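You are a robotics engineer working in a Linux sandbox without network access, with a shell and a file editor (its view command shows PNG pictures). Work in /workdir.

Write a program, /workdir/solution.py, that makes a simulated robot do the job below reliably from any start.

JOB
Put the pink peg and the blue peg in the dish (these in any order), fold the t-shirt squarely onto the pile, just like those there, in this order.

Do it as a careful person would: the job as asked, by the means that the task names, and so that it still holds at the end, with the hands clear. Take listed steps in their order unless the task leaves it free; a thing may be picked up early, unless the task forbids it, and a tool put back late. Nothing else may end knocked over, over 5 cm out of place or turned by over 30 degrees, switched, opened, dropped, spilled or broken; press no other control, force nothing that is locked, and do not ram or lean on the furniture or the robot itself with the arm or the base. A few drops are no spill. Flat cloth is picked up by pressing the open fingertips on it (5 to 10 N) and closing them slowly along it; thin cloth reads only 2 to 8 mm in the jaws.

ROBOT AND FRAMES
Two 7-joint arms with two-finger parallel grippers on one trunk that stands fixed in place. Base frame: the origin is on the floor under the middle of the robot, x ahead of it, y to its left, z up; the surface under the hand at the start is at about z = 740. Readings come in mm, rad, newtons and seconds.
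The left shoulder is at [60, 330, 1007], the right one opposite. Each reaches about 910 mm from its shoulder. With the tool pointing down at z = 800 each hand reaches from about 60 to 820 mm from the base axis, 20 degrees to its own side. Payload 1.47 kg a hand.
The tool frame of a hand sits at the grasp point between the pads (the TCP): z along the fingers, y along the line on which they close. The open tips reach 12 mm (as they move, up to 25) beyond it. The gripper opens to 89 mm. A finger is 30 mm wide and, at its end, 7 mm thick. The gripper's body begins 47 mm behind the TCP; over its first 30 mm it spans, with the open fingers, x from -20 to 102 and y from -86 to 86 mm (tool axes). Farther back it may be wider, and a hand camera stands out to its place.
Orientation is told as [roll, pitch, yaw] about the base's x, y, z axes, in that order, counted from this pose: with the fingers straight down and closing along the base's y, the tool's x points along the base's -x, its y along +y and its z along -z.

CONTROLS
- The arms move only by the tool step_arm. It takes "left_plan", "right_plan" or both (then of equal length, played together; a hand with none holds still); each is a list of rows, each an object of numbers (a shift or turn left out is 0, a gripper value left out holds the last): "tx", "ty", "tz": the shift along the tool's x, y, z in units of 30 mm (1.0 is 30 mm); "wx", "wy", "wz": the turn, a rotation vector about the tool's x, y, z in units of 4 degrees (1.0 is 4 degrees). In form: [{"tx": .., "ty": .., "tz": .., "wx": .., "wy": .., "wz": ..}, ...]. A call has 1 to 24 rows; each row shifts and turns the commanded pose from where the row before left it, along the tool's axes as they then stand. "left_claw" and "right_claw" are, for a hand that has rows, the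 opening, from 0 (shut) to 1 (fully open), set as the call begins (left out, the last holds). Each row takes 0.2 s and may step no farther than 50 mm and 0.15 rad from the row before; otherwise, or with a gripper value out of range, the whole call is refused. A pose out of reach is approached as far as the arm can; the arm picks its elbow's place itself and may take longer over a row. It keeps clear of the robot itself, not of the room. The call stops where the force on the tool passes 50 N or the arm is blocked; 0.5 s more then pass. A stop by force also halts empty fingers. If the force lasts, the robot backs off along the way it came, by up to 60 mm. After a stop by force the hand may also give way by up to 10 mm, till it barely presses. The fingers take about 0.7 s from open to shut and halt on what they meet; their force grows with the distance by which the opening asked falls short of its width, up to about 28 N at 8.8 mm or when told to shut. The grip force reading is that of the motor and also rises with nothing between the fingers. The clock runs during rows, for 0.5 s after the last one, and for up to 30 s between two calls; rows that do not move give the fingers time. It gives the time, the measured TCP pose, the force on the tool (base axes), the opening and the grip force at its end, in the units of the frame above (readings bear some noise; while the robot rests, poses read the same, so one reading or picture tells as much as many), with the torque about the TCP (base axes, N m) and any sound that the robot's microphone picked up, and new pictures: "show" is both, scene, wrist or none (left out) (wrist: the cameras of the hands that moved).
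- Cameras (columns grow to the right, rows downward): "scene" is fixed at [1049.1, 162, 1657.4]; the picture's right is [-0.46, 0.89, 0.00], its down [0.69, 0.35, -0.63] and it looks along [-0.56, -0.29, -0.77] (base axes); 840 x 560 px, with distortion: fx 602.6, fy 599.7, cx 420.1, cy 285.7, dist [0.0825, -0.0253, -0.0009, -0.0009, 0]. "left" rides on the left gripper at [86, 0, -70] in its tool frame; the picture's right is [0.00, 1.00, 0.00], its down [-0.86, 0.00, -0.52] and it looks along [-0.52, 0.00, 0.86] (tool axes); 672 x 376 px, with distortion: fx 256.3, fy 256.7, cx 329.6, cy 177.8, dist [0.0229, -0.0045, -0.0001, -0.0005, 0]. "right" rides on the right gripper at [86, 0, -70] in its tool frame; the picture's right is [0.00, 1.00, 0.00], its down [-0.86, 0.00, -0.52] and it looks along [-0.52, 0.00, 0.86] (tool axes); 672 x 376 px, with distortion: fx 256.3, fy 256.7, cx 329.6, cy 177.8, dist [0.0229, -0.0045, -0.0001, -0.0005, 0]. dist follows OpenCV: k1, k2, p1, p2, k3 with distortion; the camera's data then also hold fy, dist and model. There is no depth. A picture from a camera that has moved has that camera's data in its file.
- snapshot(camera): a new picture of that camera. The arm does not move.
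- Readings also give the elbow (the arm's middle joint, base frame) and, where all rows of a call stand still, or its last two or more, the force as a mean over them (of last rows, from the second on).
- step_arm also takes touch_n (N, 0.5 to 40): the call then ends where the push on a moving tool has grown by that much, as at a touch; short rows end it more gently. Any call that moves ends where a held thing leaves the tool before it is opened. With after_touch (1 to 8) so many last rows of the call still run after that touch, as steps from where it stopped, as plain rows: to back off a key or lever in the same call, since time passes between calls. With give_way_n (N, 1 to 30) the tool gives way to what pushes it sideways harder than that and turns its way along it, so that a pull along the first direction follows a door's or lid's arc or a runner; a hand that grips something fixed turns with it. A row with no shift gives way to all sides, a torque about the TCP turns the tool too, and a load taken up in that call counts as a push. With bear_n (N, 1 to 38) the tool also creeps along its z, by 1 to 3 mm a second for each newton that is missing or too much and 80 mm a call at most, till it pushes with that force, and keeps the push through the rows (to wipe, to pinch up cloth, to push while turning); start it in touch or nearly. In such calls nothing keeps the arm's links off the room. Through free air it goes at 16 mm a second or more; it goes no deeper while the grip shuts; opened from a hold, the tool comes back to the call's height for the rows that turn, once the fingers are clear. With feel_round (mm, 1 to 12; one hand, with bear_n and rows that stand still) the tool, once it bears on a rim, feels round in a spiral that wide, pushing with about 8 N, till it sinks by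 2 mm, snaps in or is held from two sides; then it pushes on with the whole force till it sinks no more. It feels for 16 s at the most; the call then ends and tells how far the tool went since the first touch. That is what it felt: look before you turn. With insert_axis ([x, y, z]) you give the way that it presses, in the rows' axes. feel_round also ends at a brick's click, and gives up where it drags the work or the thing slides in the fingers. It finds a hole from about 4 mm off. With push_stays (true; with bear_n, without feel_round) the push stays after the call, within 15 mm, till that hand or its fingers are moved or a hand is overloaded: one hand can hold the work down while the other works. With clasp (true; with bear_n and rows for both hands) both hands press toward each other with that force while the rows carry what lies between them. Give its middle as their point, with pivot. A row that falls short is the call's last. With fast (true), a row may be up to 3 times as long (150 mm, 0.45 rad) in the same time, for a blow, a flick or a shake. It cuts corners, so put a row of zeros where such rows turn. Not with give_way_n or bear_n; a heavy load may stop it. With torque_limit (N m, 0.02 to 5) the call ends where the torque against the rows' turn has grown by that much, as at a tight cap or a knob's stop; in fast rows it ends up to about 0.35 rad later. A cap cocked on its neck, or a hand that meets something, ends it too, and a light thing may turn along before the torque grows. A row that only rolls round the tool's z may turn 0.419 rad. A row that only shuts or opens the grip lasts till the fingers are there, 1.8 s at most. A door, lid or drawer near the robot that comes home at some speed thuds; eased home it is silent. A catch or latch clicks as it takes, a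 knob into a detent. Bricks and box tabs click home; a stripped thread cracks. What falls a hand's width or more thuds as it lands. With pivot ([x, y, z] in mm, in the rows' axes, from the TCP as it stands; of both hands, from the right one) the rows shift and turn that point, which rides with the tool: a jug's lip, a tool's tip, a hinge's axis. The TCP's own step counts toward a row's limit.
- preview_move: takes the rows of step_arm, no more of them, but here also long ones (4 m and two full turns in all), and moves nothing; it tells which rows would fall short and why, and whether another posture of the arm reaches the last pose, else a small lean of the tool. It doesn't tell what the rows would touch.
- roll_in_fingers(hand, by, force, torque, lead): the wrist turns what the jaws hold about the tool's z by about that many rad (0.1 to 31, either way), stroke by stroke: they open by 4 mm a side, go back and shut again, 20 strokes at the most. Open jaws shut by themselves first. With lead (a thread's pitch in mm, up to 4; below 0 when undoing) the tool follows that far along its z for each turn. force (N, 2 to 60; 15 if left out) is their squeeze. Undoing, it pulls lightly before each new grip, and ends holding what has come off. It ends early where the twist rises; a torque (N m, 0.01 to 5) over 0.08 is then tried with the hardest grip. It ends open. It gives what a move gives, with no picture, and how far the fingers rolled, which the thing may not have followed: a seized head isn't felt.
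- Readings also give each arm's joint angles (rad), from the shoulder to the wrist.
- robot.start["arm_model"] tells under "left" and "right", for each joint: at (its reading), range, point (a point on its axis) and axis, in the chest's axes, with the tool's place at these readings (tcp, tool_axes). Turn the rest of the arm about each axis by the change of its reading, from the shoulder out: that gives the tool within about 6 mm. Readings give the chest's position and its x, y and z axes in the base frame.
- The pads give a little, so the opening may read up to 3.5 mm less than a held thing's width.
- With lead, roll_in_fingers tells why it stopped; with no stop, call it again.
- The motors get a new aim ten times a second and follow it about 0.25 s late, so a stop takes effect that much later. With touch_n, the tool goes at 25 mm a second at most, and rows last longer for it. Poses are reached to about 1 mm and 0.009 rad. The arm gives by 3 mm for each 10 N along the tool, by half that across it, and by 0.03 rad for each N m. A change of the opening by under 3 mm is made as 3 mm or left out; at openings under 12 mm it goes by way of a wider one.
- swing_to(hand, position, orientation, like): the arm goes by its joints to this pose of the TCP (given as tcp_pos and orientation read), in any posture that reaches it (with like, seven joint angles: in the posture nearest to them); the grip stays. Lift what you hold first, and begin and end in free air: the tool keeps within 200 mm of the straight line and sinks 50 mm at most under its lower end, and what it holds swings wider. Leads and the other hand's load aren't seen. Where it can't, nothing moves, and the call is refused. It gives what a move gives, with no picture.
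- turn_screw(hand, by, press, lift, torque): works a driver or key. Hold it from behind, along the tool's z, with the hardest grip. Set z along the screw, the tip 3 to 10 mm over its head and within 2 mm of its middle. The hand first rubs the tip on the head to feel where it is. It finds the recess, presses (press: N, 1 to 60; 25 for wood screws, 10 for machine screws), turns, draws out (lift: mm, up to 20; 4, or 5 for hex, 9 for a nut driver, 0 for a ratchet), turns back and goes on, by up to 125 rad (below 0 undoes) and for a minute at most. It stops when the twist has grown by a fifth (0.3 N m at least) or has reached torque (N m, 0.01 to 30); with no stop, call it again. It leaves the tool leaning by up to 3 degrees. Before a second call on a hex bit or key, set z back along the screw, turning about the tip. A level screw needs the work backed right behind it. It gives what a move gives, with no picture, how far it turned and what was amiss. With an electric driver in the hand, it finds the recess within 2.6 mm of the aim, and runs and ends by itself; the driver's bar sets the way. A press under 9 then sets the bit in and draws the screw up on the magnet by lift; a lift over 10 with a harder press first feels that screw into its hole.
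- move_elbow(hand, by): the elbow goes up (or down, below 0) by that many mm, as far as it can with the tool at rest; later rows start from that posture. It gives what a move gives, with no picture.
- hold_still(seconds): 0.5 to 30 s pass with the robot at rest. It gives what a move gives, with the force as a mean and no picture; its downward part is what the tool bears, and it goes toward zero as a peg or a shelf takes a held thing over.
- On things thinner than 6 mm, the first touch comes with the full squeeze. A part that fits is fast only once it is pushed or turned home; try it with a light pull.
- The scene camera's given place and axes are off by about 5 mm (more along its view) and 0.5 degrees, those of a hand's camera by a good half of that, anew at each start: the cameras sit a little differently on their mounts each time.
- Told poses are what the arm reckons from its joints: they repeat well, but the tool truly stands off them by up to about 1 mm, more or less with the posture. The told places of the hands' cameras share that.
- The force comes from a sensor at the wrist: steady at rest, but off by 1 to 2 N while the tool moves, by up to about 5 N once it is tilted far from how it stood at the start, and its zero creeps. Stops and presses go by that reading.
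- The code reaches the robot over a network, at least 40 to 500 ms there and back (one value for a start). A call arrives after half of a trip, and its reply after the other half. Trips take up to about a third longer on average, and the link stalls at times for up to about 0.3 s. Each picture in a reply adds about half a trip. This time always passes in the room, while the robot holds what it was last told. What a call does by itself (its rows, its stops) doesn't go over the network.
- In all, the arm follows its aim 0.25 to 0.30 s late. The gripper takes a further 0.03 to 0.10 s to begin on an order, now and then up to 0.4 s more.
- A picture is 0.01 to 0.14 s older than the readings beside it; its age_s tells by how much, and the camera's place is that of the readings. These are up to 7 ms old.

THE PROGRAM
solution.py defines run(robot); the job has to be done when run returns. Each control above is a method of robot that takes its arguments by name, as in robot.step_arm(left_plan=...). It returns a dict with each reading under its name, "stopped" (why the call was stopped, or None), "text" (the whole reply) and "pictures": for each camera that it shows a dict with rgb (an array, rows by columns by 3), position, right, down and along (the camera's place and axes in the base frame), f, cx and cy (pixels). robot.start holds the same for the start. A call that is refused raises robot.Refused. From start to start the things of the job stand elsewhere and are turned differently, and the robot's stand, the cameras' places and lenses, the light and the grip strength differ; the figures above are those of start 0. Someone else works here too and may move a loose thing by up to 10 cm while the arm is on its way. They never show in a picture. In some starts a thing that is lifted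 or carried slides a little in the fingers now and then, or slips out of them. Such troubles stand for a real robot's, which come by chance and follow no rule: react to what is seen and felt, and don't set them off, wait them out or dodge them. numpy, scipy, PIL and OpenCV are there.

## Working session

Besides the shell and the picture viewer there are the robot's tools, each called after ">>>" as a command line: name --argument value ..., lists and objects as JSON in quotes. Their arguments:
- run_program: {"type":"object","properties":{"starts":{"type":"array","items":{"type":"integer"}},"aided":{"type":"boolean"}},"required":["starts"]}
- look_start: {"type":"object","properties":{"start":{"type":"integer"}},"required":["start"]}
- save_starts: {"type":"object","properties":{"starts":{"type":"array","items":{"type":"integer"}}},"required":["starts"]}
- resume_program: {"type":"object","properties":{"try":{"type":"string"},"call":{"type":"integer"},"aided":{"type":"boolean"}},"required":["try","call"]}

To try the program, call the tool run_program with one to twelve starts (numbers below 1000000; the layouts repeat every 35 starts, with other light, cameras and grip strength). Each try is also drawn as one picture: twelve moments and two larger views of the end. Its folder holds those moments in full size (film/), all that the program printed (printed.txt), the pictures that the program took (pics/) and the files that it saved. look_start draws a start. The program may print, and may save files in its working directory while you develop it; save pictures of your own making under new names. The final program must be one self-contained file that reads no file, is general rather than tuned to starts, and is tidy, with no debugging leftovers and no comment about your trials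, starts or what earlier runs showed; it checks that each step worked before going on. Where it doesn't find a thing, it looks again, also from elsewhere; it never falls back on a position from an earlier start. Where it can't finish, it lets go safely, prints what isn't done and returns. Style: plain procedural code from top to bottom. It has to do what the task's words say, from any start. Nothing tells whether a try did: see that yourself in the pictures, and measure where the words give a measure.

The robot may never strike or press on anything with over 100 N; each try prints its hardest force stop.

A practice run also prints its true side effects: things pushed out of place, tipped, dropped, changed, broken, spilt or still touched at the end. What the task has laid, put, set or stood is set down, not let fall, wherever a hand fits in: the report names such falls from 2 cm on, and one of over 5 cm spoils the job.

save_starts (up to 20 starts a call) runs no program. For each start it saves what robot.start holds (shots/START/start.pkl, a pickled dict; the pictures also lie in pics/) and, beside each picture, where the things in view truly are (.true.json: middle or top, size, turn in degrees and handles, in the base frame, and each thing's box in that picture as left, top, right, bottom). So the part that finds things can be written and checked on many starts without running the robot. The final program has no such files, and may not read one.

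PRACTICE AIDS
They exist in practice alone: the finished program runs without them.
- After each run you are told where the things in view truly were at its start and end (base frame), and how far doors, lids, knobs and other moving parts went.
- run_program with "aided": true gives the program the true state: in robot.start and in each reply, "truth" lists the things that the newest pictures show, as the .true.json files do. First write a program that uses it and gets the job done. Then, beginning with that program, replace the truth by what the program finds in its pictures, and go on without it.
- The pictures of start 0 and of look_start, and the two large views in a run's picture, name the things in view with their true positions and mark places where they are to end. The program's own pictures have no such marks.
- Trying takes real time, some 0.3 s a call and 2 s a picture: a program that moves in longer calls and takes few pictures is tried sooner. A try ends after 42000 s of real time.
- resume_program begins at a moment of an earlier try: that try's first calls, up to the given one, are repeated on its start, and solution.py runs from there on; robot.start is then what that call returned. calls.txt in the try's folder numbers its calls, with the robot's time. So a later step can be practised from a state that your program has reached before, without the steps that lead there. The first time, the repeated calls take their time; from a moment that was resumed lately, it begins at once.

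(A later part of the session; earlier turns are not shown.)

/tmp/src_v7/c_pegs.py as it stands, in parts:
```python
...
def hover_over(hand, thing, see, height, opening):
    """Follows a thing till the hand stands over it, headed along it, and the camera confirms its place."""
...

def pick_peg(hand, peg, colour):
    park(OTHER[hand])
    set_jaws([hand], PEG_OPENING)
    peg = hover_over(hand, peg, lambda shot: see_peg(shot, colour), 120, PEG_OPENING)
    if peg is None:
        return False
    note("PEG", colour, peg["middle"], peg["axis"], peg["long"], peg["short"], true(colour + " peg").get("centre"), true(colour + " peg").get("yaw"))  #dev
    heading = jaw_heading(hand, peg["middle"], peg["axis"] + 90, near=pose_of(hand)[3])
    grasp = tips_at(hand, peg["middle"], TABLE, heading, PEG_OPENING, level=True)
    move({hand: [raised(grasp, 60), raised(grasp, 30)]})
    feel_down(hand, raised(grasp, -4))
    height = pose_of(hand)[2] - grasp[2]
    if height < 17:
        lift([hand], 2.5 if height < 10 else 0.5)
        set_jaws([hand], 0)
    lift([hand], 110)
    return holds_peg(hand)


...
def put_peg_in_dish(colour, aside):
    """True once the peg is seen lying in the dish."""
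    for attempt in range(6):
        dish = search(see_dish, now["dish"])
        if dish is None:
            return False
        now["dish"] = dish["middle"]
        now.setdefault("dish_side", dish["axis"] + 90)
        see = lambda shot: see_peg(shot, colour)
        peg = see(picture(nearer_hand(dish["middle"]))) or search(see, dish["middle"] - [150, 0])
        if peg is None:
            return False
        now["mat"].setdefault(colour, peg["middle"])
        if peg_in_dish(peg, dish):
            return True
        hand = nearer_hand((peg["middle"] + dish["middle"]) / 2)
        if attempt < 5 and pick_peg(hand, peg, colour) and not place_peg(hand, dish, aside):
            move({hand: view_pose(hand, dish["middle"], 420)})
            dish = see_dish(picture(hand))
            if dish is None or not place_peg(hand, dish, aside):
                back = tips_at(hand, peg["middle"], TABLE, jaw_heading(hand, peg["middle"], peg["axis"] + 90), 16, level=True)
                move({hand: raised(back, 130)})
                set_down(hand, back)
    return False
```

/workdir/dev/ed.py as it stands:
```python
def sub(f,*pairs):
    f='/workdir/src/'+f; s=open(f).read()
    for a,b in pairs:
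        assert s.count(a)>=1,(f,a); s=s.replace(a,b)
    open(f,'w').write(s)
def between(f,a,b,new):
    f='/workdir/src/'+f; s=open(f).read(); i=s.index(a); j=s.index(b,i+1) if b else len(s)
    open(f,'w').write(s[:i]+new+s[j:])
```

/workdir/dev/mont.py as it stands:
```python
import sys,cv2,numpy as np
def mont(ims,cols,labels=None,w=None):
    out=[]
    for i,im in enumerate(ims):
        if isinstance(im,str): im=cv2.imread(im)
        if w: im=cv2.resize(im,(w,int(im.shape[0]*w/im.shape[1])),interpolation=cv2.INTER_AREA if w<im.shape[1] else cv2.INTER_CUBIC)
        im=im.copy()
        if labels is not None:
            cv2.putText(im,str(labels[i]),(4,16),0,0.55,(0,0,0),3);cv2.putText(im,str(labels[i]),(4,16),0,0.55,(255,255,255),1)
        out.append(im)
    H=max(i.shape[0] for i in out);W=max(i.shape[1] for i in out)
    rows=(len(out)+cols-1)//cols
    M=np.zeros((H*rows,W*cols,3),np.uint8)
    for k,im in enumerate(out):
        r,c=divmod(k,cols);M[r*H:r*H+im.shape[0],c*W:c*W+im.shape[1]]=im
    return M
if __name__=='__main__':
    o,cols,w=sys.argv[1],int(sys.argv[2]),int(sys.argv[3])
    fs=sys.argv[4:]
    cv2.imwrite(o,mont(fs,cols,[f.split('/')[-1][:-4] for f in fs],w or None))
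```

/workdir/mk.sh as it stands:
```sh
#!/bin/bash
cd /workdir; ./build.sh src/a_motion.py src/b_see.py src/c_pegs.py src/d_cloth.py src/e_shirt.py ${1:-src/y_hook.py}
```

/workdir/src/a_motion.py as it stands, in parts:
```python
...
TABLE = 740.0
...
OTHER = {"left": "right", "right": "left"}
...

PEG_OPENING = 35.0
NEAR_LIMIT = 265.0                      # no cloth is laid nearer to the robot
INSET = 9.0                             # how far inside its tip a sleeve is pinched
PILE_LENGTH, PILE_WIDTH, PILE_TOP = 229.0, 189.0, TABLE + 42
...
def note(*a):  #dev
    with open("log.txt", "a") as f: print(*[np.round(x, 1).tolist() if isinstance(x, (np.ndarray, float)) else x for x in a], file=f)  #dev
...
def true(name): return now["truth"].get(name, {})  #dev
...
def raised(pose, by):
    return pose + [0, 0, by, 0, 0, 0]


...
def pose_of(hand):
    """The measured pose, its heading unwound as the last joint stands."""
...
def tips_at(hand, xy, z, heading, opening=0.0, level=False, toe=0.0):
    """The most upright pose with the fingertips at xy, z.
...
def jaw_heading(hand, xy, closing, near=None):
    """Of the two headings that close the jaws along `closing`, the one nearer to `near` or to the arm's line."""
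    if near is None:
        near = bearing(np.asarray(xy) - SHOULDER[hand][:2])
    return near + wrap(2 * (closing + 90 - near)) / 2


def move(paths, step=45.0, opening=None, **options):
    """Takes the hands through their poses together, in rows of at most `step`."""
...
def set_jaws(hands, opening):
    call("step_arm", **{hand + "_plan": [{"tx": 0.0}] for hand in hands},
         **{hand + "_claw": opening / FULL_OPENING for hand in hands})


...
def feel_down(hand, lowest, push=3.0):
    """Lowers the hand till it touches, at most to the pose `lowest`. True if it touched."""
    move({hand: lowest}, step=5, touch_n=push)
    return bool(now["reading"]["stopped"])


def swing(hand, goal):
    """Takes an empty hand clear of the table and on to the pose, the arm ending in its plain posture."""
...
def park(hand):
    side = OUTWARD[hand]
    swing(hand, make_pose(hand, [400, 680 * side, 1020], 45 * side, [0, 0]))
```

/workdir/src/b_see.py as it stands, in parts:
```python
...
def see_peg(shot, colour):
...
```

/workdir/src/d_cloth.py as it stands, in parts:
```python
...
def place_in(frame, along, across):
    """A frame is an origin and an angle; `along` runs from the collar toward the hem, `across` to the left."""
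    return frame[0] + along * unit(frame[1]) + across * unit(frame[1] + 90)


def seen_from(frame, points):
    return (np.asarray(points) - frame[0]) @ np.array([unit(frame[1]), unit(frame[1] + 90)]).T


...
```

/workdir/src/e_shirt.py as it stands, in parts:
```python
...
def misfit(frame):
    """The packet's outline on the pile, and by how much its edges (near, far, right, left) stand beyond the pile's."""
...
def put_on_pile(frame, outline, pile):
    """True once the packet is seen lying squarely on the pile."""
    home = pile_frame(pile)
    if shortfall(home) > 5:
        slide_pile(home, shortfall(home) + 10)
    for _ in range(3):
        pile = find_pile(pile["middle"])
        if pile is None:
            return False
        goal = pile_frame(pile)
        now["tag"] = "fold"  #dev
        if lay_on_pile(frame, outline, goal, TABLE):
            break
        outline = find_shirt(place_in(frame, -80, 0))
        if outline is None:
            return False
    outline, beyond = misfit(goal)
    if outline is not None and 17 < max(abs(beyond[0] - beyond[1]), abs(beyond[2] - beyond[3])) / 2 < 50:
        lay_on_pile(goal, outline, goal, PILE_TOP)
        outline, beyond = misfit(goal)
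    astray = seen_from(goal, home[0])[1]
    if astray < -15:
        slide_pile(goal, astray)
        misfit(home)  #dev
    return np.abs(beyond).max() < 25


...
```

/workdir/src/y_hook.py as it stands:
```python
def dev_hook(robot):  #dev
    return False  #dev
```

```bash
cd /workdir && sed -n 1,110p runs/016_start746/log.txt | grep -v "swin\|snap" | cut -c1-130 | head -70
```

```text
#5 step t=8.9 real=2 l [415, 400, 1220, 0, 31, 0] F[-0.1, -0.4, -0.4] w34.8  
#8 step t=11.9 real=1 l [275, 184, 888, -103, 3, 12] F[-0.3, 0.1, 0.0] w34.8  
PEG pink [280.0, 207.5] 77.0 102.7 18.9 [279.0, 207.0, 754.0] -103.0
#10 step t=13.6 real=3 l [279, 208, 795, -103, 0, 0] F[0.3, -0.5, 0.1] w34.8  
#11 step t=15.3 real=4 l [280, 207, 778, -103, 0, 0] F[0.4, 0.2, 1.2] w34.8 stopped in row 5 (left hand): the force on the tool ch
#12 step t=16.1 real=2 l [280, 208, 779, -103, 0, 0] F[0.2, -0.4, 0.2] w34.8  
#13 step t=17.2 real=3 l [280, 207, 779, -103, 0, 0] F[0.1, -0.5, -0.2] w0.0  
#14 step t=18.5 real=3 l [278, 207, 889, -103, 0, 0] F[0.4, -0.2, 0.1] w0.0  
#16 step t=22.6 real=2 l [460, 276, 1220, 0, 31, 0] F[0.0, -0.2, -0.3] w88.8  
#19 step t=24.5 real=2 l [460, 276, 1220, 0, 31, 0] F[-0.1, -0.4, -0.4] w35.6  
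PEG pink [315.2, 188.1] 81.6 102.1 19.4 [315.0, 187.0, 754.0] -98.0
#22 step t=28.5 real=2 l [315, 188, 795, -98, 0, 0] F[0.0, -0.3, -0.5] w35.6  
#23 step t=29.9 real=3 l [316, 188, 786, -98, 0, 0] F[-0.2, -0.2, -0.1] w35.6 stopped in row 4 (left hand): the force on the tool 
#24 step t=31.2 real=2 l [315, 189, 897, -98, 0, 0] F[0.4, -0.4, 0.5] w35.6  
#26 step t=35.1 real=2 l [461, 275, 1220, 0, 31, 0] F[-0.3, -0.1, 0.0] w88.8  
#29 step t=37.1 real=2 l [461, 275, 1220, 0, 31, 0] F[-0.3, -0.1, -0.1] w34.8  
PEG pink [315.4, 187.5] 81.9 101.0 19.0 [315.0, 187.0, 754.0] -98.0
#32 step t=41.2 real=2 l [315, 188, 794, -98, 0, 0] F[0.1, 0.2, -0.3] w34.8  
#33 step t=42.6 real=3 l [315, 187, 786, -98, 0, 0] F[0.0, -0.5, 0.1] w34.8 stopped in row 4 (left hand): the force on the tool ch
#34 step t=43.9 real=2 l [314, 188, 896, -98, 0, 0] F[0.2, -0.7, 0.0] w34.8  
#36 step t=47.6 real=3 l [461, 274, 1220, 0, 31, 0] F[0.1, -0.3, -0.4] w88.4  
#39 step t=49.5 real=2 l [461, 274, 1220, 0, 31, 0] F[0.1, -0.3, -0.4] w34.4  
PEG pink [315.6, 188.2] 81.5 102.4 19.3 [315.0, 187.0, 754.0] -98.0
#42 step t=53.5 real=2 l [316, 188, 795, -98, 0, 0] F[0.0, -0.1, -0.1] w34.4  
#43 step t=54.9 real=2 l [316, 189, 787, -99, 0, 0] F[0.0, -0.6, -0.4] w34.4 stopped in row 4 (left hand): the force on the tool c
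#44 step t=56.2 real=2 l [315, 189, 896, -99, 0, 0] F[0.1, -0.5, -0.3] w34.4  
#46 step t=60.0 real=2 l [462, 275, 1220, 0, 31, 0] F[-0.3, -0.5, -0.5] w88.8  
#49 step t=61.9 real=2 l [462, 275, 1220, 0, 31, 0] F[-0.4, -0.5, -0.3] w34.8  
PEG pink [315.6, 187.5] 81.5 101.0 19.1 [315.0, 187.0, 754.0] -98.0
#52 step t=66.0 real=2 l [316, 188, 794, -99, 0, 0] F[0.0, -0.2, -0.1] w34.8  
#53 step t=67.4 real=4 l [317, 187, 787, -99, 0, 0] F[-0.1, -0.4, 0.6] w34.8 stopped in row 4 (left hand): the force on the tool c
#54 step t=68.7 real=4 l [315, 188, 896, -98, 0, 0] F[0.2, -0.4, -0.6] w34.8  
#56 step t=72.8 real=3 l [461, 274, 1220, 0, 31, 0] F[0.1, 0.0, -0.4] w88.4  
#61 step t=75.5 real=3 l [461, 274, 1220, 0, 31, 0] F[0.0, -0.1, -0.4] w34.4  
PEG blue [349.7, 190.8] 76.8 100.4 18.3 [349.0, 191.0, 754.0] -103.0
#64 step t=79.8 real=2 l [351, 191, 795, -103, 0, 0] F[0.3, -0.2, -0.2] w34.4  
#65 step t=81.5 real=3 l [351, 191, 778, -103, 0, 0] F[0.1, -0.7, 0.2] w34.4 stopped in row 6 (left hand): the force on the tool c
#66 step t=82.4 real=2 l [351, 191, 779, -103, 0, 0] F[0.1, -0.5, 0.1] w34.4  
#67 step t=83.5 real=3 l [351, 191, 779, -103, 0, 0] F[0.2, -0.4, 1.3] w15.9  
#68 step t=85.0 real=4 l [350, 191, 890, -103, 0, 0] F[-0.1, -0.3, -0.5] w15.9  
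#69 step t=86.8 real=5 l [526, 274, 935, -81, 0, 0] F[0.1, -0.3, -0.2] w15.9  
DISH [527.4, 269.9] 99.5 150.0 90.8 [527.0, 271.0, 760.0] -80.0
#71 step t=88.6 real=7 l [540, 272, 815, -80, 0, 0] F[-0.1, -0.5, -0.5] w15.9  
#72 step t=91.2 real=6 l [540, 272, 778, -80, 0, 0] F[0.0, -0.5, 0.2] w15.9 stopped in row 10 (left hand): the force on the tool c
#73 step t=92.3 real=3 l [540, 272, 778, -80, 0, 0] F[0.1, -0.4, -0.2] w24.8  
#74 step t=93.6 real=3 l [540, 272, 888, -80, 0, 0] F[-0.2, 0.0, -0.5] w24.8  
#76 step t=97.4 real=3 l [461, 274, 1220, 0, 31, 0] F[-0.2, -0.7, -0.4] w88.8  
#81 step t=100.0 real=2 l [461, 274, 1220, 0, 31, 0] F[-0.2, -0.6, -0.2] w34.8  
PEG pink [316.7, 186.9] 81.4 102.5 18.8 [316.0, 187.0, 754.0] -98.0
#84 step t=104.0 real=3 l [316, 187, 795, -99, 0, 0] F[-0.3, -0.6, -0.4] w34.8  
#85 step t=106.1 real=5 l [316, 187, 770, -99, 0, 0] F[-0.3, 0.5, 1.2] w34.8 stopped in row 7 (left hand): the force on the tool c
#86 step t=107.0 real=2 l [316, 187, 773, -99, 0, 0] F[-0.1, -0.4, -0.1] w34.8  
#87 step t=108.3 real=2 l [317, 187, 773, -99, 0, 0] F[0.0, -0.2, 0.2] w15.9  
#88 step t=109.6 real=5 l [316, 187, 884, -99, 0, 0] F[0.6, -0.2, 0.1] w15.9  
#89 step t=111.7 real=7 l [526, 274, 935, -81, 0, 0] F[0.2, -0.5, -0.1] w15.9  
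DISH [527.7, 269.9] 99.5 150.0 90.8 [527.0, 271.0, 760.0] -80.0
#91 step t=113.5 real=4 l [514, 267, 815, -80, 0, 0] F[-0.1, -0.1, -0.3] w15.9  
#92 step t=116.1 real=7 l [515, 268, 778, -80, 0, 0] F[-0.3, -0.6, 0.8] w15.9 stopped in row 10 (left hand): the force on the tool
#93 step t=117.2 real=4 l [515, 268, 777, -80, 0, 0] F[-0.1, -0.5, -0.1] w24.8  
#94 step t=118.5 real=3 l [514, 267, 887, -81, 0, 0] F[-0.3, -0.5, -0.4] w24.8  
#96 step t=122.3 real=2 l [461, 274, 1220, 0, 31, 0] F[-0.4, -0.3, -0.3] w88.8  
```

```bash
cd /workdir && PYTHONPATH=dev python - <<'E'
from ed import *
between('c_pegs.py','def pick_peg(hand, peg, colour):','    height = pose_of(hand)[2] - grasp[2]','''def pick_peg(hand, peg, colour, opening, push):
    park(OTHER[hand])
    set_jaws([hand], opening)
    peg = hover_over(hand, peg, lambda shot: see_peg(shot, colour), 120, opening)
    if peg is None:
        return False
    note("PEG", colour, peg["middle"], peg["axis"], peg["long"], peg["short"], true(colour + " peg").get("centre"), true(colour + " peg").get("yaw"))  #dev
    heading = jaw_heading(hand, peg["middle"], peg["axis"] + 90, near=pose_of(hand)[3])
    grasp = tips_at(hand, peg["middle"], TABLE, heading, opening, level=True)
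    move({hand: [raised(grasp, 60), raised(grasp, 30)]})
    feel_down(hand, raised(grasp, -4), push)
''')
sub('c_pegs.py',("    for attempt in range(6):\n","    for grip in (*PEG_GRIPS, None):\n"),
("if attempt < 5 and pick_peg(hand, peg, colour) and","if grip and pick_peg(hand, peg, colour, *grip) and"))
sub('a_motion.py',("PEG_OPENING = 35.0\n","PEG_GRIPS = [(35, 3), (35, 3), (26, 5), (26, 8), (35, 3)]  # opening and push; narrow ones fit beside the other peg\n"))
sub('e_shirt.py',("""    astray = seen_from(goal, home[0])[1]
""","""    dev_pat(goal)  #dev
    astray = seen_from(goal, home[0])[1]
"""))
E
cat >> src/y_hook.py <<'E'
def dev_pat(goal):  #dev
    hand, opening = "right", 70  #dev
    heading = jaw_heading(hand, goal[0], goal[1] + 90)  #dev
    poses = [tips_at(hand, place_in(goal, along, 0), PILE_TOP + 8, heading, opening, True) for along in (40, 0, -95)]  #dev
    swing(hand, raised(poses[0], 100))  #dev
    for pose in poses:  #dev
        move({hand: raised(pose, 45)}, opening=opening)  #dev
        feel_down(hand, pose, 8)  #dev
        move({hand: raised(pose, 45)})  #dev
    misfit(goal)  #dev
E
./mk.sh; K=20 python dev/replay.py 016 701 2>&1 | tail -3; tail -20 /tmp/fake_start1401/log.txt | cut -c1-150; rm -rf /tmp/src_v8; cp -r src /tmp/src_v8
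```

```text
built
#146 snap t=124.0 real=0  PIC
LOOK pile 12 [[718, -529, 741], [785, -501, 741], [867, -585, 741], [719, -444, 741]] [879, -502, 745] 0.2 851.0
END [-111.0, -99.5] [125.8, 87.3] [-97, -96, -97, -95, -98, -97, -99, -96] [85, 85, 84, 85, 86, 86, 85, 84] 851.0 [385.0, -436.0, 771.0] -87.0
#147 swin t=124.0 real=0  
#148 step t=124.9 real=0 r [417, -427, 853, 4, 0, 0] F[0.0, 0.0, 0.0] w70.0  
#149 step t=127.4 real=0 r [417, -427, 808, 4, 0, 0] F[0.0, 0.0, 0.0] w70.0  
#150 step t=128.1 real=0 r [417, -427, 853, 4, 0, 0] F[0.0, 0.0, 0.0] w70.0  
#151 step t=128.8 real=0 r [377, -430, 853, 4, 0, 0] F[0.0, 0.0, 0.0] w70.0  
#152 step t=131.1 real=0 r [377, -430, 808, 4, 0, 0] F[0.0, 0.0, 0.0] w70.0  
#153 step t=131.8 real=0 r [377, -430, 853, 4, 0, 0] F[0.0, 0.0, 0.0] w70.0  
#154 step t=132.9 real=0 r [284, -436, 854, 4, -5, 0] F[0.0, 0.0, 0.0] w70.0  
#155 step t=135.2 real=0 r [284, -436, 809, 4, -5, 0] F[0.0, 0.0, 0.0] w70.0  
#156 step t=135.9 real=0 r [284, -436, 854, 4, -5, 0] F[0.0, 0.0, 0.0] w70.0  
#157 step t=136.8 real=0 r [284, -436, 905, 4, -5, 0] F[0.0, 0.0, 0.0] w70.0  
#158 swin t=136.8 real=0  
#159 step t=137.5 real=0 r [312, -430, 1140, 0, 31, 0] F[0.0, 0.0, 0.0] w89.0  
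#160 snap t=137.5 real=0  PIC
LOOK pile 13 [[718, -529, 741], [785, -501, 741], [867, -585, 741], [719, -444, 741]] [879, -502, 745] 0.2 851.0
END [-111.0, -99.5] [125.8, 87.3] [-97, -96, -97, -95, -98, -97, -99, -96] [85, 85, 84, 85, 86, 86, 85, 84] 851.0 [385.0, -436.0, 771.0] -87.0
#161 swin t=137.5 real=0  
```

>>> run_program --starts '[738,762,910,918,919,924,928,933,935,939,940,944]' --aided true

```text
start 738: the program ran to its end; ended at 357 s after 203 calls; force stops 0; side effects: none; picture: runs/018_start738/film.png
truly, at the start (base frame, mm): pink peg middle [293.0, 204.0, 754.0], turned -101.0 degrees; line dish top [533.0, 175.0, 744.0], turned -61.0 degrees; blue peg middle [361.0, 191.0, 754.0], turned -101.0 degrees; red t-shirt middle [682.0, -564.0, 772.0], its own corners (two of the hem, then the upper outer ends) [[611.0, -598.0, 741.0], [675.0, -563.0, 741.0], [766.0, -637.0, 741.0], [603.0, -514.0, 741.0]], the middle of its top edge [769.0, -553.0, 745.0], 20% lying open; dish middle [533.0, 175.0, 760.0], turned -61.0 degrees; wooden mat middle [327.0, 198.0, 743.0], turned -101.0 degrees; folded yellow t-shirt middle [384.0, -492.0, 771.0], turned -95.0 degrees; folded blue t-shirt middle [394.0, -494.0, 750.0], turned -98.0 degrees
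truly, at the end (base frame, mm): pink peg middle [521.0, 166.0, 752.0], turned -61.0 degrees; line dish top [533.0, 175.0, 744.0], turned -61.0 degrees; blue peg middle [547.0, 179.0, 752.0], turned -59.0 degrees; red t-shirt middle [372.0, -491.0, 794.0], its own corners (two of the hem, then the upper outer ends) [[451.0, -465.0, 786.0], [438.0, -519.0, 788.0], [400.0, -578.0, 793.0], [403.0, -429.0, 793.0]], the middle of its top edge [495.0, -510.0, 783.0], 29% lying open; folded yellow t-shirt middle [384.0, -492.0, 771.0], turned -95.0 degrees; folded blue t-shirt middle [394.0, -494.0, 750.0], turned -98.0 degrees

start 762: the program ran to its end; ended at 365 s after 212 calls; force stops 0; side effects: none; picture: runs/018_start762/film.png
truly, at the start (base frame, mm): pink peg middle [310.0, 332.0, 754.0], turned -44.0 degrees; line dish top [511.0, 389.0, 744.0], turned -93.0 degrees; blue peg middle [359.0, 382.0, 754.0], turned -44.0 degrees; red t-shirt middle [633.0, -376.0, 772.0], its own corners (two of the hem, then the upper outer ends) [[554.0, -377.0, 741.0], [627.0, -372.0, 741.0], [679.0, -476.0, 741.0], [582.0, -297.0, 741.0]], the middle of its top edge [716.0, -402.0, 745.0], 20% lying open; wooden mat middle [334.0, 357.0, 743.0], turned -44.0 degrees; folded yellow t-shirt middle [349.0, -295.0, 771.0], turned -97.0 degrees; dish middle [511.0, 389.0, 760.0], turned -93.0 degrees; folded blue t-shirt middle [359.0, -298.0, 750.0], turned -99.0 degrees
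truly, at the end (base frame, mm): pink peg middle [495.0, 391.0, 752.0], turned 88.0 degrees; line dish top [511.0, 389.0, 744.0], turned -93.0 degrees; blue peg middle [523.0, 390.0, 752.0], turned 87.0 degrees; red t-shirt middle [326.0, -293.0, 795.0], its own corners (two of the hem, then the upper outer ends) [[423.0, -254.0, 787.0], [397.0, -364.0, 786.0], [324.0, -354.0, 793.0], [315.0, -303.0, 787.0]], the middle of its top edge [447.0, -298.0, 783.0], 28% lying open; dish middle [511.0, 389.0, 760.0], turned -93.0 degrees; wooden mat middle [334.0, 357.0, 743.0], turned -44.0 degrees

start 910: the program ran to its end; ended at 358 s after 203 calls; force stops 0; side effects: none; picture: runs/018_start910/film.png
truly, at the start (base frame, mm): pink peg middle [292.0, 283.0, 754.0], turned -133.0 degrees; line dish top [521.0, 309.0, 744.0], turned -58.0 degrees; blue peg middle [343.0, 236.0, 754.0], turned -133.0 degrees; red t-shirt middle [714.0, -459.0, 772.0], its own corners (two of the hem, then the upper outer ends) [[644.0, -495.0, 741.0], [706.0, -458.0, 741.0], [799.0, -529.0, 741.0], [633.0, -411.0, 741.0]], the middle of its top edge [800.0, -446.0, 745.0], 21% lying open; folded yellow t-shirt middle [353.0, -369.0, 771.0], turned -82.0 degrees; folded blue t-shirt middle [364.0, -359.0, 750.0], turned -85.0 degrees; wooden mat middle [318.0, 259.0, 743.0], turned -133.0 degrees; dish middle [521.0, 309.0, 760.0], turned -58.0 degrees
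truly, at the end (base frame, mm): pink peg middle [503.0, 294.0, 752.0], turned 121.0 degrees; line dish top [518.0, 307.0, 744.0], turned -58.0 degrees; blue peg middle [529.0, 308.0, 752.0], turned 121.0 degrees; red t-shirt middle [345.0, -363.0, 794.0], its own corners (two of the hem, then the upper outer ends) [[424.0, -271.0, 786.0], [433.0, -385.0, 789.0], [375.0, -423.0, 790.0], [339.0, -366.0, 794.0]], the middle of its top edge [462.0, -339.0, 783.0], 30% lying open; folded yellow t-shirt middle [353.0, -369.0, 771.0], turned -82.0 degrees; folded blue t-shirt middle [364.0, -359.0, 750.0], turned -85.0 degrees

start 918: the program ran to its end; ended at 355 s after 206 calls; force stops 0; side effects: tee pile tipped; tee pile on the floor; hen tee on the floor; picture: runs/018_start918/film.png
truly, at the start (base frame, mm): pink peg middle [322.0, 750.0, 754.0], turned -61.0 degrees; line dish top [525.0, 791.0, 744.0], turned -88.0 degrees; blue peg middle [383.0, 785.0, 754.0], turned -61.0 degrees; red t-shirt middle [693.0, -12.0, 772.0], its own corners (two of the hem, then the upper outer ends) [[615.0, -27.0, 741.0], [686.0, -9.0, 741.0], [755.0, -103.0, 741.0], [628.0, 57.0, 741.0]], the middle of its top edge [779.0, -23.0, 745.0], 21% lying open; folded yellow t-shirt middle [388.0, 10.0, 771.0], turned -74.0 degrees; folded blue t-shirt middle [397.0, 22.0, 750.0], turned -77.0 degrees
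truly, at the end (base frame, mm): pink peg middle [508.0, 790.0, 752.0], turned -88.0 degrees; line dish top [524.0, 791.0, 744.0], turned -88.0 degrees; blue peg middle [536.0, 792.0, 752.0], turned -88.0 degrees; red t-shirt middle [512.0, -449.0, 14.0], its own corners (two of the hem, then the upper outer ends) [[557.0, -560.0, 9.0], [623.0, -446.0, 7.0], [588.0, -397.0, 10.0], [517.0, -451.0, 9.0]], the middle of its top edge [609.0, -483.0, 11.0], 26% lying open; wooden mat middle [353.0, 768.0, 743.0], turned -61.0 degrees; dish middle [524.0, 791.0, 760.0], turned -88.0 degrees

start 919: the program ran to its end; ended at 359 s after 199 calls; force stops 0; side effects: none; picture: runs/018_start919/film.png
truly, at the start (base frame, mm): pink peg middle [340.0, 196.0, 754.0], turned 135.0 degrees; line dish top [536.0, 128.0, 744.0], turned -94.0 degrees; blue peg middle [291.0, 146.0, 754.0], turned 135.0 degrees; red t-shirt middle [628.0, -570.0, 772.0], its own corners (two of the hem, then the upper outer ends) [[549.0, -576.0, 741.0], [621.0, -566.0, 741.0], [679.0, -667.0, 741.0], [571.0, -494.0, 741.0]], the middle of its top edge [712.0, -591.0, 745.0], 21% lying open; dish middle [536.0, 128.0, 760.0], turned -94.0 degrees; folded yellow t-shirt middle [385.0, -486.0, 771.0], turned -95.0 degrees; folded blue t-shirt middle [395.0, -488.0, 750.0], turned -98.0 degrees; wooden mat middle [316.0, 171.0, 743.0], turned 135.0 degrees
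truly, at the end (base frame, mm): pink peg middle [519.0, 125.0, 752.0], turned 84.0 degrees; line dish top [536.0, 128.0, 744.0], turned -94.0 degrees; blue peg middle [550.0, 124.0, 752.0], turned 87.0 degrees; red t-shirt middle [359.0, -485.0, 795.0], its own corners (two of the hem, then the upper outer ends) [[445.0, -441.0, 786.0], [430.0, -571.0, 791.0], [381.0, -559.0, 793.0], [360.0, -446.0, 796.0]], the middle of its top edge [481.0, -488.0, 783.0], 30% lying open; folded yellow t-shirt middle [385.0, -486.0, 771.0], turned -95.0 degrees; folded blue t-shirt middle [395.0, -488.0, 750.0], turned -98.0 degrees

start 924: the program ran to its end; ended at 432 s after 211 calls; force stops 0; side effects: none; picture: runs/018_start924/film.png
truly, at the start (base frame, mm): pink peg middle [273.0, 164.0, 754.0], turned -114.0 degrees; line dish top [487.0, 82.0, 744.0], turned -98.0 degrees; blue peg middle [337.0, 135.0, 754.0], turned -114.0 degrees; red t-shirt middle [719.0, -598.0, 772.0], its own corners (two of the hem, then the upper outer ends) [[642.0, -616.0, 741.0], [712.0, -596.0, 741.0], [784.0, -688.0, 741.0], [653.0, -531.0, 741.0]], the middle of its top edge [806.0, -607.0, 745.0], 21% lying open; dish middle [487.0, 82.0, 760.0], turned -98.0 degrees; wooden mat middle [305.0, 149.0, 743.0], turned -114.0 degrees; folded yellow t-shirt middle [352.0, -591.0, 771.0], turned -103.0 degrees; folded blue t-shirt middle [362.0, -593.0, 750.0], turned -105.0 degrees
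truly, at the end (base frame, mm): pink peg middle [462.0, 85.0, 752.0], turned -99.0 degrees; line dish top [481.0, 83.0, 744.0], turned -98.0 degrees; blue peg middle [491.0, 79.0, 752.0], turned -99.0 degrees; red t-shirt middle [342.0, -587.0, 795.0], its own corners (two of the hem, then the upper outer ends) [[438.0, -563.0, 786.0], [399.0, -654.0, 787.0], [357.0, -650.0, 797.0], [371.0, -610.0, 787.0]], the middle of its top edge [464.0, -600.0, 781.0], 30% lying open; folded yellow t-shirt middle [345.0, -594.0, 771.0], turned -103.0 degrees; folded blue t-shirt middle [355.0, -600.0, 750.0], turned -103.0 degrees

start 928: the program ran to its end; ended at 339 s after 200 calls; force stops 0; side effects: none; picture: runs/018_start928/film.png
truly, at the start (base frame, mm): pink peg middle [382.0, 270.0, 754.0], turned 8.0 degrees; line dish top [566.0, 234.0, 744.0], turned -117.0 degrees; blue peg middle [372.0, 339.0, 754.0], turned 8.0 degrees; red t-shirt middle [725.0, -401.0, 772.0], its own corners (two of the hem, then the upper outer ends) [[646.0, -408.0, 741.0], [718.0, -398.0, 741.0], [777.0, -499.0, 741.0], [668.0, -326.0, 741.0]], the middle of its top edge [809.0, -422.0, 745.0], 20% lying open; wooden mat middle [377.0, 304.0, 743.0], turned 8.0 degrees; dish middle [566.0, 234.0, 760.0], turned -117.0 degrees; folded yellow t-shirt middle [402.0, -398.0, 771.0], turned -76.0 degrees; folded blue t-shirt middle [412.0, -386.0, 750.0], turned -79.0 degrees
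truly, at the end (base frame, mm): pink peg middle [547.0, 247.0, 752.0], turned 62.0 degrees; line dish top [563.0, 235.0, 744.0], turned -117.0 degrees; blue peg middle [572.0, 233.0, 752.0], turned 62.0 degrees; red t-shirt middle [384.0, -409.0, 795.0], its own corners (two of the hem, then the upper outer ends) [[459.0, -384.0, 790.0], [460.0, -407.0, 790.0], [417.0, -460.0, 791.0], [370.0, -410.0, 802.0]], the middle of its top edge [500.0, -376.0, 783.0], 27% lying open; folded yellow t-shirt middle [402.0, -398.0, 771.0], turned -76.0 degrees; folded blue t-shirt middle [412.0, -386.0, 750.0], turned -79.0 degrees

start 933: the program ran to its end; ended at 406 s after 200 calls; force stops 0; side effects: none; picture: runs/018_start933/film.png
truly, at the start (base frame, mm): pink peg middle [290.0, 409.0, 754.0], turned -162.0 degrees; line dish top [544.0, 271.0, 744.0], turned -106.0 degrees; blue peg middle [312.0, 343.0, 754.0], turned -162.0 degrees; red t-shirt middle [712.0, -413.0, 772.0], its own corners (two of the hem, then the upper outer ends) [[636.0, -390.0, 741.0], [707.0, -407.0, 741.0], [724.0, -523.0, 741.0], [688.0, -322.0, 741.0]], the middle of its top edge [783.0, -464.0, 745.0], 20% lying open; folded yellow t-shirt middle [353.0, -319.0, 771.0], turned -96.0 degrees; folded blue t-shirt middle [363.0, -322.0, 750.0], turned -99.0 degrees; dish middle [544.0, 271.0, 760.0], turned -106.0 degrees; wooden mat middle [301.0, 376.0, 743.0], turned -162.0 degrees
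truly, at the end (base frame, mm): pink peg middle [529.0, 277.0, 752.0], turned -106.0 degrees; line dish top [544.0, 271.0, 744.0], turned -106.0 degrees; blue peg middle [558.0, 269.0, 752.0], turned -106.0 degrees; red t-shirt middle [327.0, -315.0, 795.0], its own corners (two of the hem, then the upper outer ends) [[431.0, -294.0, 788.0], [425.0, -375.0, 790.0], [343.0, -369.0, 796.0], [324.0, -287.0, 794.0]], the middle of its top edge [439.0, -326.0, 783.0], 26% lying open; wooden mat middle [302.0, 376.0, 743.0], turned -162.0 degrees; folded yellow t-shirt middle [353.0, -319.0, 771.0], turned -96.0 degrees

start 935: the program ran to its end; ended at 363 s after 196 calls; force stops 0; side effects: none; picture: runs/018_start935/film.png
truly, at the start (base frame, mm): pink peg middle [319.0, 397.0, 754.0], turned -96.0 degrees; line dish top [551.0, 416.0, 744.0], turned -69.0 degrees; blue peg middle [388.0, 389.0, 754.0], turned -96.0 degrees; red t-shirt middle [739.0, -283.0, 772.0], its own corners (two of the hem, then the upper outer ends) [[664.0, -259.0, 741.0], [734.0, -277.0, 741.0], [750.0, -393.0, 741.0], [716.0, -192.0, 741.0]], the middle of its top edge [809.0, -334.0, 745.0], 21% lying open; folded yellow t-shirt middle [354.0, -176.0, 771.0], turned -102.0 degrees; folded blue t-shirt middle [364.0, -177.0, 750.0], turned -105.0 degrees; wooden mat middle [353.0, 393.0, 743.0], turned -96.0 degrees; dish middle [551.0, 416.0, 760.0], turned -69.0 degrees
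truly, at the end (base frame, mm): pink peg middle [537.0, 408.0, 752.0], turned 110.0 degrees; line dish top [550.0, 416.0, 744.0], turned -69.0 degrees; blue peg middle [565.0, 418.0, 752.0], turned 111.0 degrees; red t-shirt middle [347.0, -174.0, 792.0], its own corners (two of the hem, then the upper outer ends) [[451.0, -105.0, 785.0], [378.0, -295.0, 744.0], [362.0, -225.0, 788.0], [372.0, -206.0, 789.0]], the middle of its top edge [473.0, -184.0, 780.0], 32% lying open; wooden mat middle [353.0, 393.0, 743.0], turned -96.0 degrees; dish middle [550.0, 416.0, 760.0], turned -69.0 degrees

start 939: the program ran to its end; ended at 394 s after 201 calls; force stops 0; side effects: none; picture: runs/018_start939/film.png
truly, at the start (base frame, mm): pink peg middle [355.0, 514.0, 754.0], turned -20.0 degrees; line dish top [608.0, 588.0, 744.0], turned -93.0 degrees; blue peg middle [380.0, 580.0, 754.0], turned -20.0 degrees; red t-shirt middle [727.0, -136.0, 772.0], its own corners (two of the hem, then the upper outer ends) [[656.0, -172.0, 741.0], [719.0, -135.0, 741.0], [812.0, -207.0, 741.0], [646.0, -87.0, 741.0]], the middle of its top edge [813.0, -124.0, 745.0], 21% lying open; folded yellow t-shirt middle [431.0, 8.0, 771.0], turned -60.0 degrees; folded blue t-shirt middle [437.0, 12.0, 750.0], turned -63.0 degrees; wooden mat middle [367.0, 547.0, 743.0], turned -20.0 degrees; dish middle [608.0, 588.0, 760.0], turned -93.0 degrees
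truly, at the end (base frame, mm): pink peg middle [588.0, 590.0, 752.0], turned 88.0 degrees; line dish top [606.0, 588.0, 744.0], turned -93.0 degrees; blue peg middle [618.0, 590.0, 752.0], turned 86.0 degrees; red t-shirt middle [411.0, -9.0, 795.0], its own corners (two of the hem, then the upper outer ends) [[463.0, 110.0, 783.0], [503.0, 8.0, 789.0], [500.0, -44.0, 802.0], [418.0, -21.0, 797.0]], the middle of its top edge [500.0, 60.0, 783.0], 29% lying open; wooden mat middle [368.0, 547.0, 743.0], turned -20.0 degrees; dish middle [606.0, 588.0, 760.0], turned -93.0 degrees

start 940: the program ran to its end; ended at 336 s after 202 calls; force stops 0; side effects: none; picture: runs/018_start940/film.png
truly, at the start (base frame, mm): pink peg middle [327.0, 242.0, 754.0], turned -61.0 degrees; line dish top [561.0, 275.0, 744.0], turned -113.0 degrees; blue peg middle [388.0, 276.0, 754.0], turned -61.0 degrees; red t-shirt middle [698.0, -401.0, 772.0], its own corners (two of the hem, then the upper outer ends) [[627.0, -436.0, 741.0], [691.0, -400.0, 741.0], [782.0, -473.0, 741.0], [618.0, -351.0, 741.0]], the middle of its top edge [784.0, -390.0, 745.0], 21% lying open; folded yellow t-shirt middle [433.0, -355.0, 771.0], turned -116.0 degrees; folded blue t-shirt middle [442.0, -351.0, 750.0], turned -119.0 degrees; wooden mat middle [357.0, 259.0, 743.0], turned -61.0 degrees; dish middle [561.0, 275.0, 760.0], turned -113.0 degrees
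truly, at the end (base frame, mm): pink peg middle [544.0, 283.0, 752.0], turned 67.0 degrees; line dish top [559.0, 276.0, 744.0], turned -113.0 degrees; blue peg middle [571.0, 272.0, 752.0], turned 66.0 degrees; red t-shirt middle [409.0, -345.0, 795.0], its own corners (two of the hem, then the upper outer ends) [[481.0, -369.0, 789.0], [474.0, -405.0, 786.0], [411.0, -407.0, 793.0], [396.0, -308.0, 791.0]], the middle of its top edge [524.0, -397.0, 783.0], 28% lying open; folded yellow t-shirt middle [433.0, -355.0, 771.0], turned -116.0 degrees; folded blue t-shirt middle [442.0, -351.0, 750.0], turned -119.0 degrees

start 944: the program ran to its end; ended at 366 s after 201 calls; force stops 0; side effects: none; picture: runs/018_start944/film.png
truly, at the start (base frame, mm): pink peg middle [400.0, 519.0, 754.0], turned 17.0 degrees; line dish top [579.0, 490.0, 744.0], turned -117.0 degrees; blue peg middle [379.0, 586.0, 754.0], turned 17.0 degrees; red t-shirt middle [743.0, -240.0, 772.0], its own corners (two of the hem, then the upper outer ends) [[664.0, -229.0, 741.0], [737.0, -236.0, 741.0], [771.0, -347.0, 741.0], [705.0, -154.0, 741.0]], the middle of its top edge [820.0, -280.0, 745.0], 21% lying open; folded yellow t-shirt middle [449.0, -197.0, 771.0], turned -99.0 degrees; folded blue t-shirt middle [459.0, -200.0, 750.0], turned -101.0 degrees; wooden mat middle [390.0, 552.0, 743.0], turned 17.0 degrees; dish middle [579.0, 490.0, 760.0], turned -117.0 degrees
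truly, at the end (base frame, mm): pink peg middle [565.0, 500.0, 752.0], turned 63.0 degrees; line dish top [579.0, 490.0, 744.0], turned -117.0 degrees; blue peg middle [592.0, 487.0, 752.0], turned 63.0 degrees; red t-shirt middle [437.0, -194.0, 795.0], its own corners (two of the hem, then the upper outer ends) [[520.0, -136.0, 790.0], [496.0, -249.0, 790.0], [454.0, -269.0, 799.0], [445.0, -215.0, 790.0]], the middle of its top edge [561.0, -209.0, 783.0], 30% lying open; wooden mat middle [390.0, 552.0, 743.0], turned 17.0 degrees; dish middle [579.0, 490.0, 760.0], turned -117.0 degrees
```

```bash
cd /workdir; n=$(grep -n PACKET runs/018_start918/log.txt | head -1 | cut -d: -f1); tail -n +$n runs/018_start918/log.txt | cut -c1-230; rm -f viz/a.jpg; python dev/endv.py 018 738 762 910 918 919 924 928 933 935 939 940 944; cat dev/endv.py | head -20
```

```text
PACKET [492.4, 310.9] -24.7 209.7 [167.3, 174.5, 178.1, 179.1, 184.4] PILE [384.8, 10.3] 16.5 [388.0, 10.0, 771.0] -74.0 slant 0.0
#171 swin t=289.6 real=3  
#172 swin t=293.7 real=8  
#173 step t=296.0 real=4 l [535, 347, 810, 65, -4, -10] F[0.2, -0.3, -0.6] w44.4 r [492, 256, 811, -115, 5, 10] F[0.1, 0.2, -0.3] w43.5  
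#174 step t=298.5 real=40 l [535, 347, 776, 65, -5, -10] F[0.4, -0.3, 1.9] w44.4 stopped in row 10 (left hand): the force on the tool changed by as much as was asked; the commanded  
#175 step t=301.2 real=74 r [492, 256, 774, -115, 4, 10] F[0.6, 0.4, 2.0] w43.5 stopped in row 10 (right hand): the force on the tool changed by as much as was asked; the commanded 
#176 step t=302.1 real=28 l [535, 347, 775, 65, -4, -10] F[0.0, -0.4, 2.9] w44.4 r [492, 256, 773, -115, 5, 10] F[0.1, 0.3, 3.2] w43.5  
#177 step t=303.9 real=83 l [535, 348, 776, 65, -4, -10] F[-0.9, 0.4, 5.5] w6.4 r [491, 257, 774, -115, 5, 10] F[0.1, 0.8, 4.3] w6.4  
#178 step t=306.6 real=85 l [457, 389, 1067, 65, -10, -21] F[0.2, -1.2, -1.4] w6.0 r [413, 288, 1065, -110, 8, 16] F[0.7, 1.2, -0.9] w6.4  
#179 step t=309.5 real=77 l [489, 99, 1053, 106, 7, -22] F[0.2, -0.6, -0.7] w6.0 r [519, -3, 1054, -74, -3, 11] F[0.0, 0.3, -0.9] w6.4  
#180 snap t=309.5 real=5  PIC
#181 step t=312.9 real=117 l [285, 39, 829, 107, 7, -22] F[1.1, -0.7, 0.5] w6.0 r [316, -65, 828, -73, -3, 11] F[0.7, 1.0, 0.4] w6.4  
#182 step t=314.1 real=38 l [285, 39, 829, 107, 7, -22] F[0.1, 0.0, -0.4] w44.0 r [316, -65, 827, -73, -3, 11] F[0.2, -0.1, -0.1] w44.4  
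#183 step t=315.8 real=28 l [260, 32, 948, 107, 7, -22] F[0.3, 0.0, -0.7] w44.0 r [291, -72, 946, -73, -3, 10] F[0.0, 0.1, -0.4] w44.4  
#184 swin t=319.6 real=6  
#185 swin t=321.7 real=4  
#186 step t=322.9 real=2 l [320, 10, 1140, 0, 31, 0] F[-0.1, 0.3, -0.2] w88.8  
#187 snap t=322.9 real=1  PIC
LOOK pile 12 [[450, 47, 789], [462, -10, 800], [431, -59, 792], [372, -5, 805]] [485, 36, 783] 0.3 820.0
END [-113.7, -93.8] [113.9, 88.7] [-92, -93, -93, -93, -91, -91, -89, -88] [86, 85, 88, 87, 87, 86, 86, 84] 820.0 [388.0, 10.0, 771.0] -74.0
REFUSED right [423.2, 21.6, 908.5, 16.5, 0.0, 0.0] it found no way there; nothing moved
#188 step t=324.7 real=2 r [411, -580, 1017, -45, 0, 0] F[0.0, 0.3, -0.3] w44.4  
REFUSED right [423.2, 21.6, 908.5, 16.5, 0.0, 0.0] it found no way there; nothing moved
#189 step t=326.8 real=4 r [423, -482, 1012, -45, 0, 0] F[0.2, 0.0, -0.3] w44.4  
REFUSED right [423.2, 21.6, 908.5, 16.5, 0.0, 0.0] it found no way there; nothing moved
#190 step t=328.2 real=2 r [434, -382, 1008, -45, 0, 0] F[0.0, -0.2, -0.6] w44.4  
#191 step t=331.5 real=6 r [423, 22, 855, 16, 0, 0] F[0.3, -0.3, 0.0] w70.4  
#192 step t=334.1 real=54 r [424, 22, 812, 17, 0, 0] F[0.1, -0.8, 5.3] w70.8  
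#193 step t=335.5 real=31 r [422, 21, 853, 16, 0, 0] F[-0.3, -0.2, -0.7] w69.6  
#194 step t=337.0 real=3 r [385, 10, 854, 16, 0, 0] F[0.2, 0.2, -0.6] w69.6  
#195 step t=339.6 real=55 r [386, 11, 811, 16, 0, 0] F[0.2, -0.9, 6.3] w70.4  
#196 step t=340.6 real=30 r [384, 10, 852, 16, 0, 0] F[0.3, 0.2, -0.6] w69.6  
#197 step t=341.5 real=3 r [382, 9, 852, 16, 0, 0] F[0.2, 0.1, -0.4] w69.6  
   SHORT right [293.7, -16.6, 853.5, 16.5, 0.0, 0.0] [381.9, 9.0, 852.2, 16.5, -0.4, -0.0] [-0.49, 0.794, 1.463, 2.142, -0.904, 1.112, 1.154]
#198 step t=346.4 real=91 r [294, -17, 810, 16, 0, 0] F[1.7, 0.6, 2.5] w70.0  
#199 step t=348.0 real=38 r [294, -16, 836, 16, 0, 0] F[0.0, -0.6, -0.4] w69.6  
   SHORT right [293.7, -16.6, 853.5, 16.5, 0.0, 0.0] [293.8, -16.2, 835.6, 16.5, 0.1, -0.3] [-0.658, 0.747, 1.635, 2.433, -0.929, 1.018, 1.325]
#200 step t=348.9 real=1 r [294, -16, 836, 16, 0, 0] F[-0.1, -0.7, -0.6] w69.6  
   SHORT right [293.8, -16.2, 905.0, 16.5, 0.1, -0.3] [293.7, -16.4, 835.5, 16.5, 0.1, -0.3] [-0.66, 0.747, 1.635, 2.433, -0.929, 1.018, 1.325]
#201 swin t=352.4 real=62  
#202 snap t=352.4 real=2  PIC
LOOK pile 13 [[557, -560, 9], [623, -446, 7], [588, -397, 10], [517, -451, 9]] [609, -483, 11] 0.3 40.0
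#203 swin t=355.2 real=4  
import sys,glob,json;sys.path.insert(0,'/workdir/dev')
from mont import *
run=sys.argv[1]; ims=[];lab=[]
for s in sys.argv[2:]:
    fs=sorted(glob.glob(f'/workdir/runs/{run}_start{s}/pics/*.png'))
    im=cv2.imread(fs[-1]); m=(im[...,2].astype(int)-im[...,1]>55)&(im[...,2].astype(int)-im[...,0]>55)&(im[...,0].astype(int)-im[...,1]>-22)
    ys,xs=np.nonzero(m); cx,cy=int(np.median(xs)),int(np.median(ys))
    im=cv2.copyMakeBorder(im,120,120,120,120,0)[cy+20:cy+220,cx+20:cx+220]
    ims.append(cv2.resize(im,None,fx=2.4,fy=2.4,interpolation=cv2.INTER_CUBIC));lab.append(s)
cv2.imwrite('/workdir/viz/a.jpg',mont(ims,4,lab,360))
```

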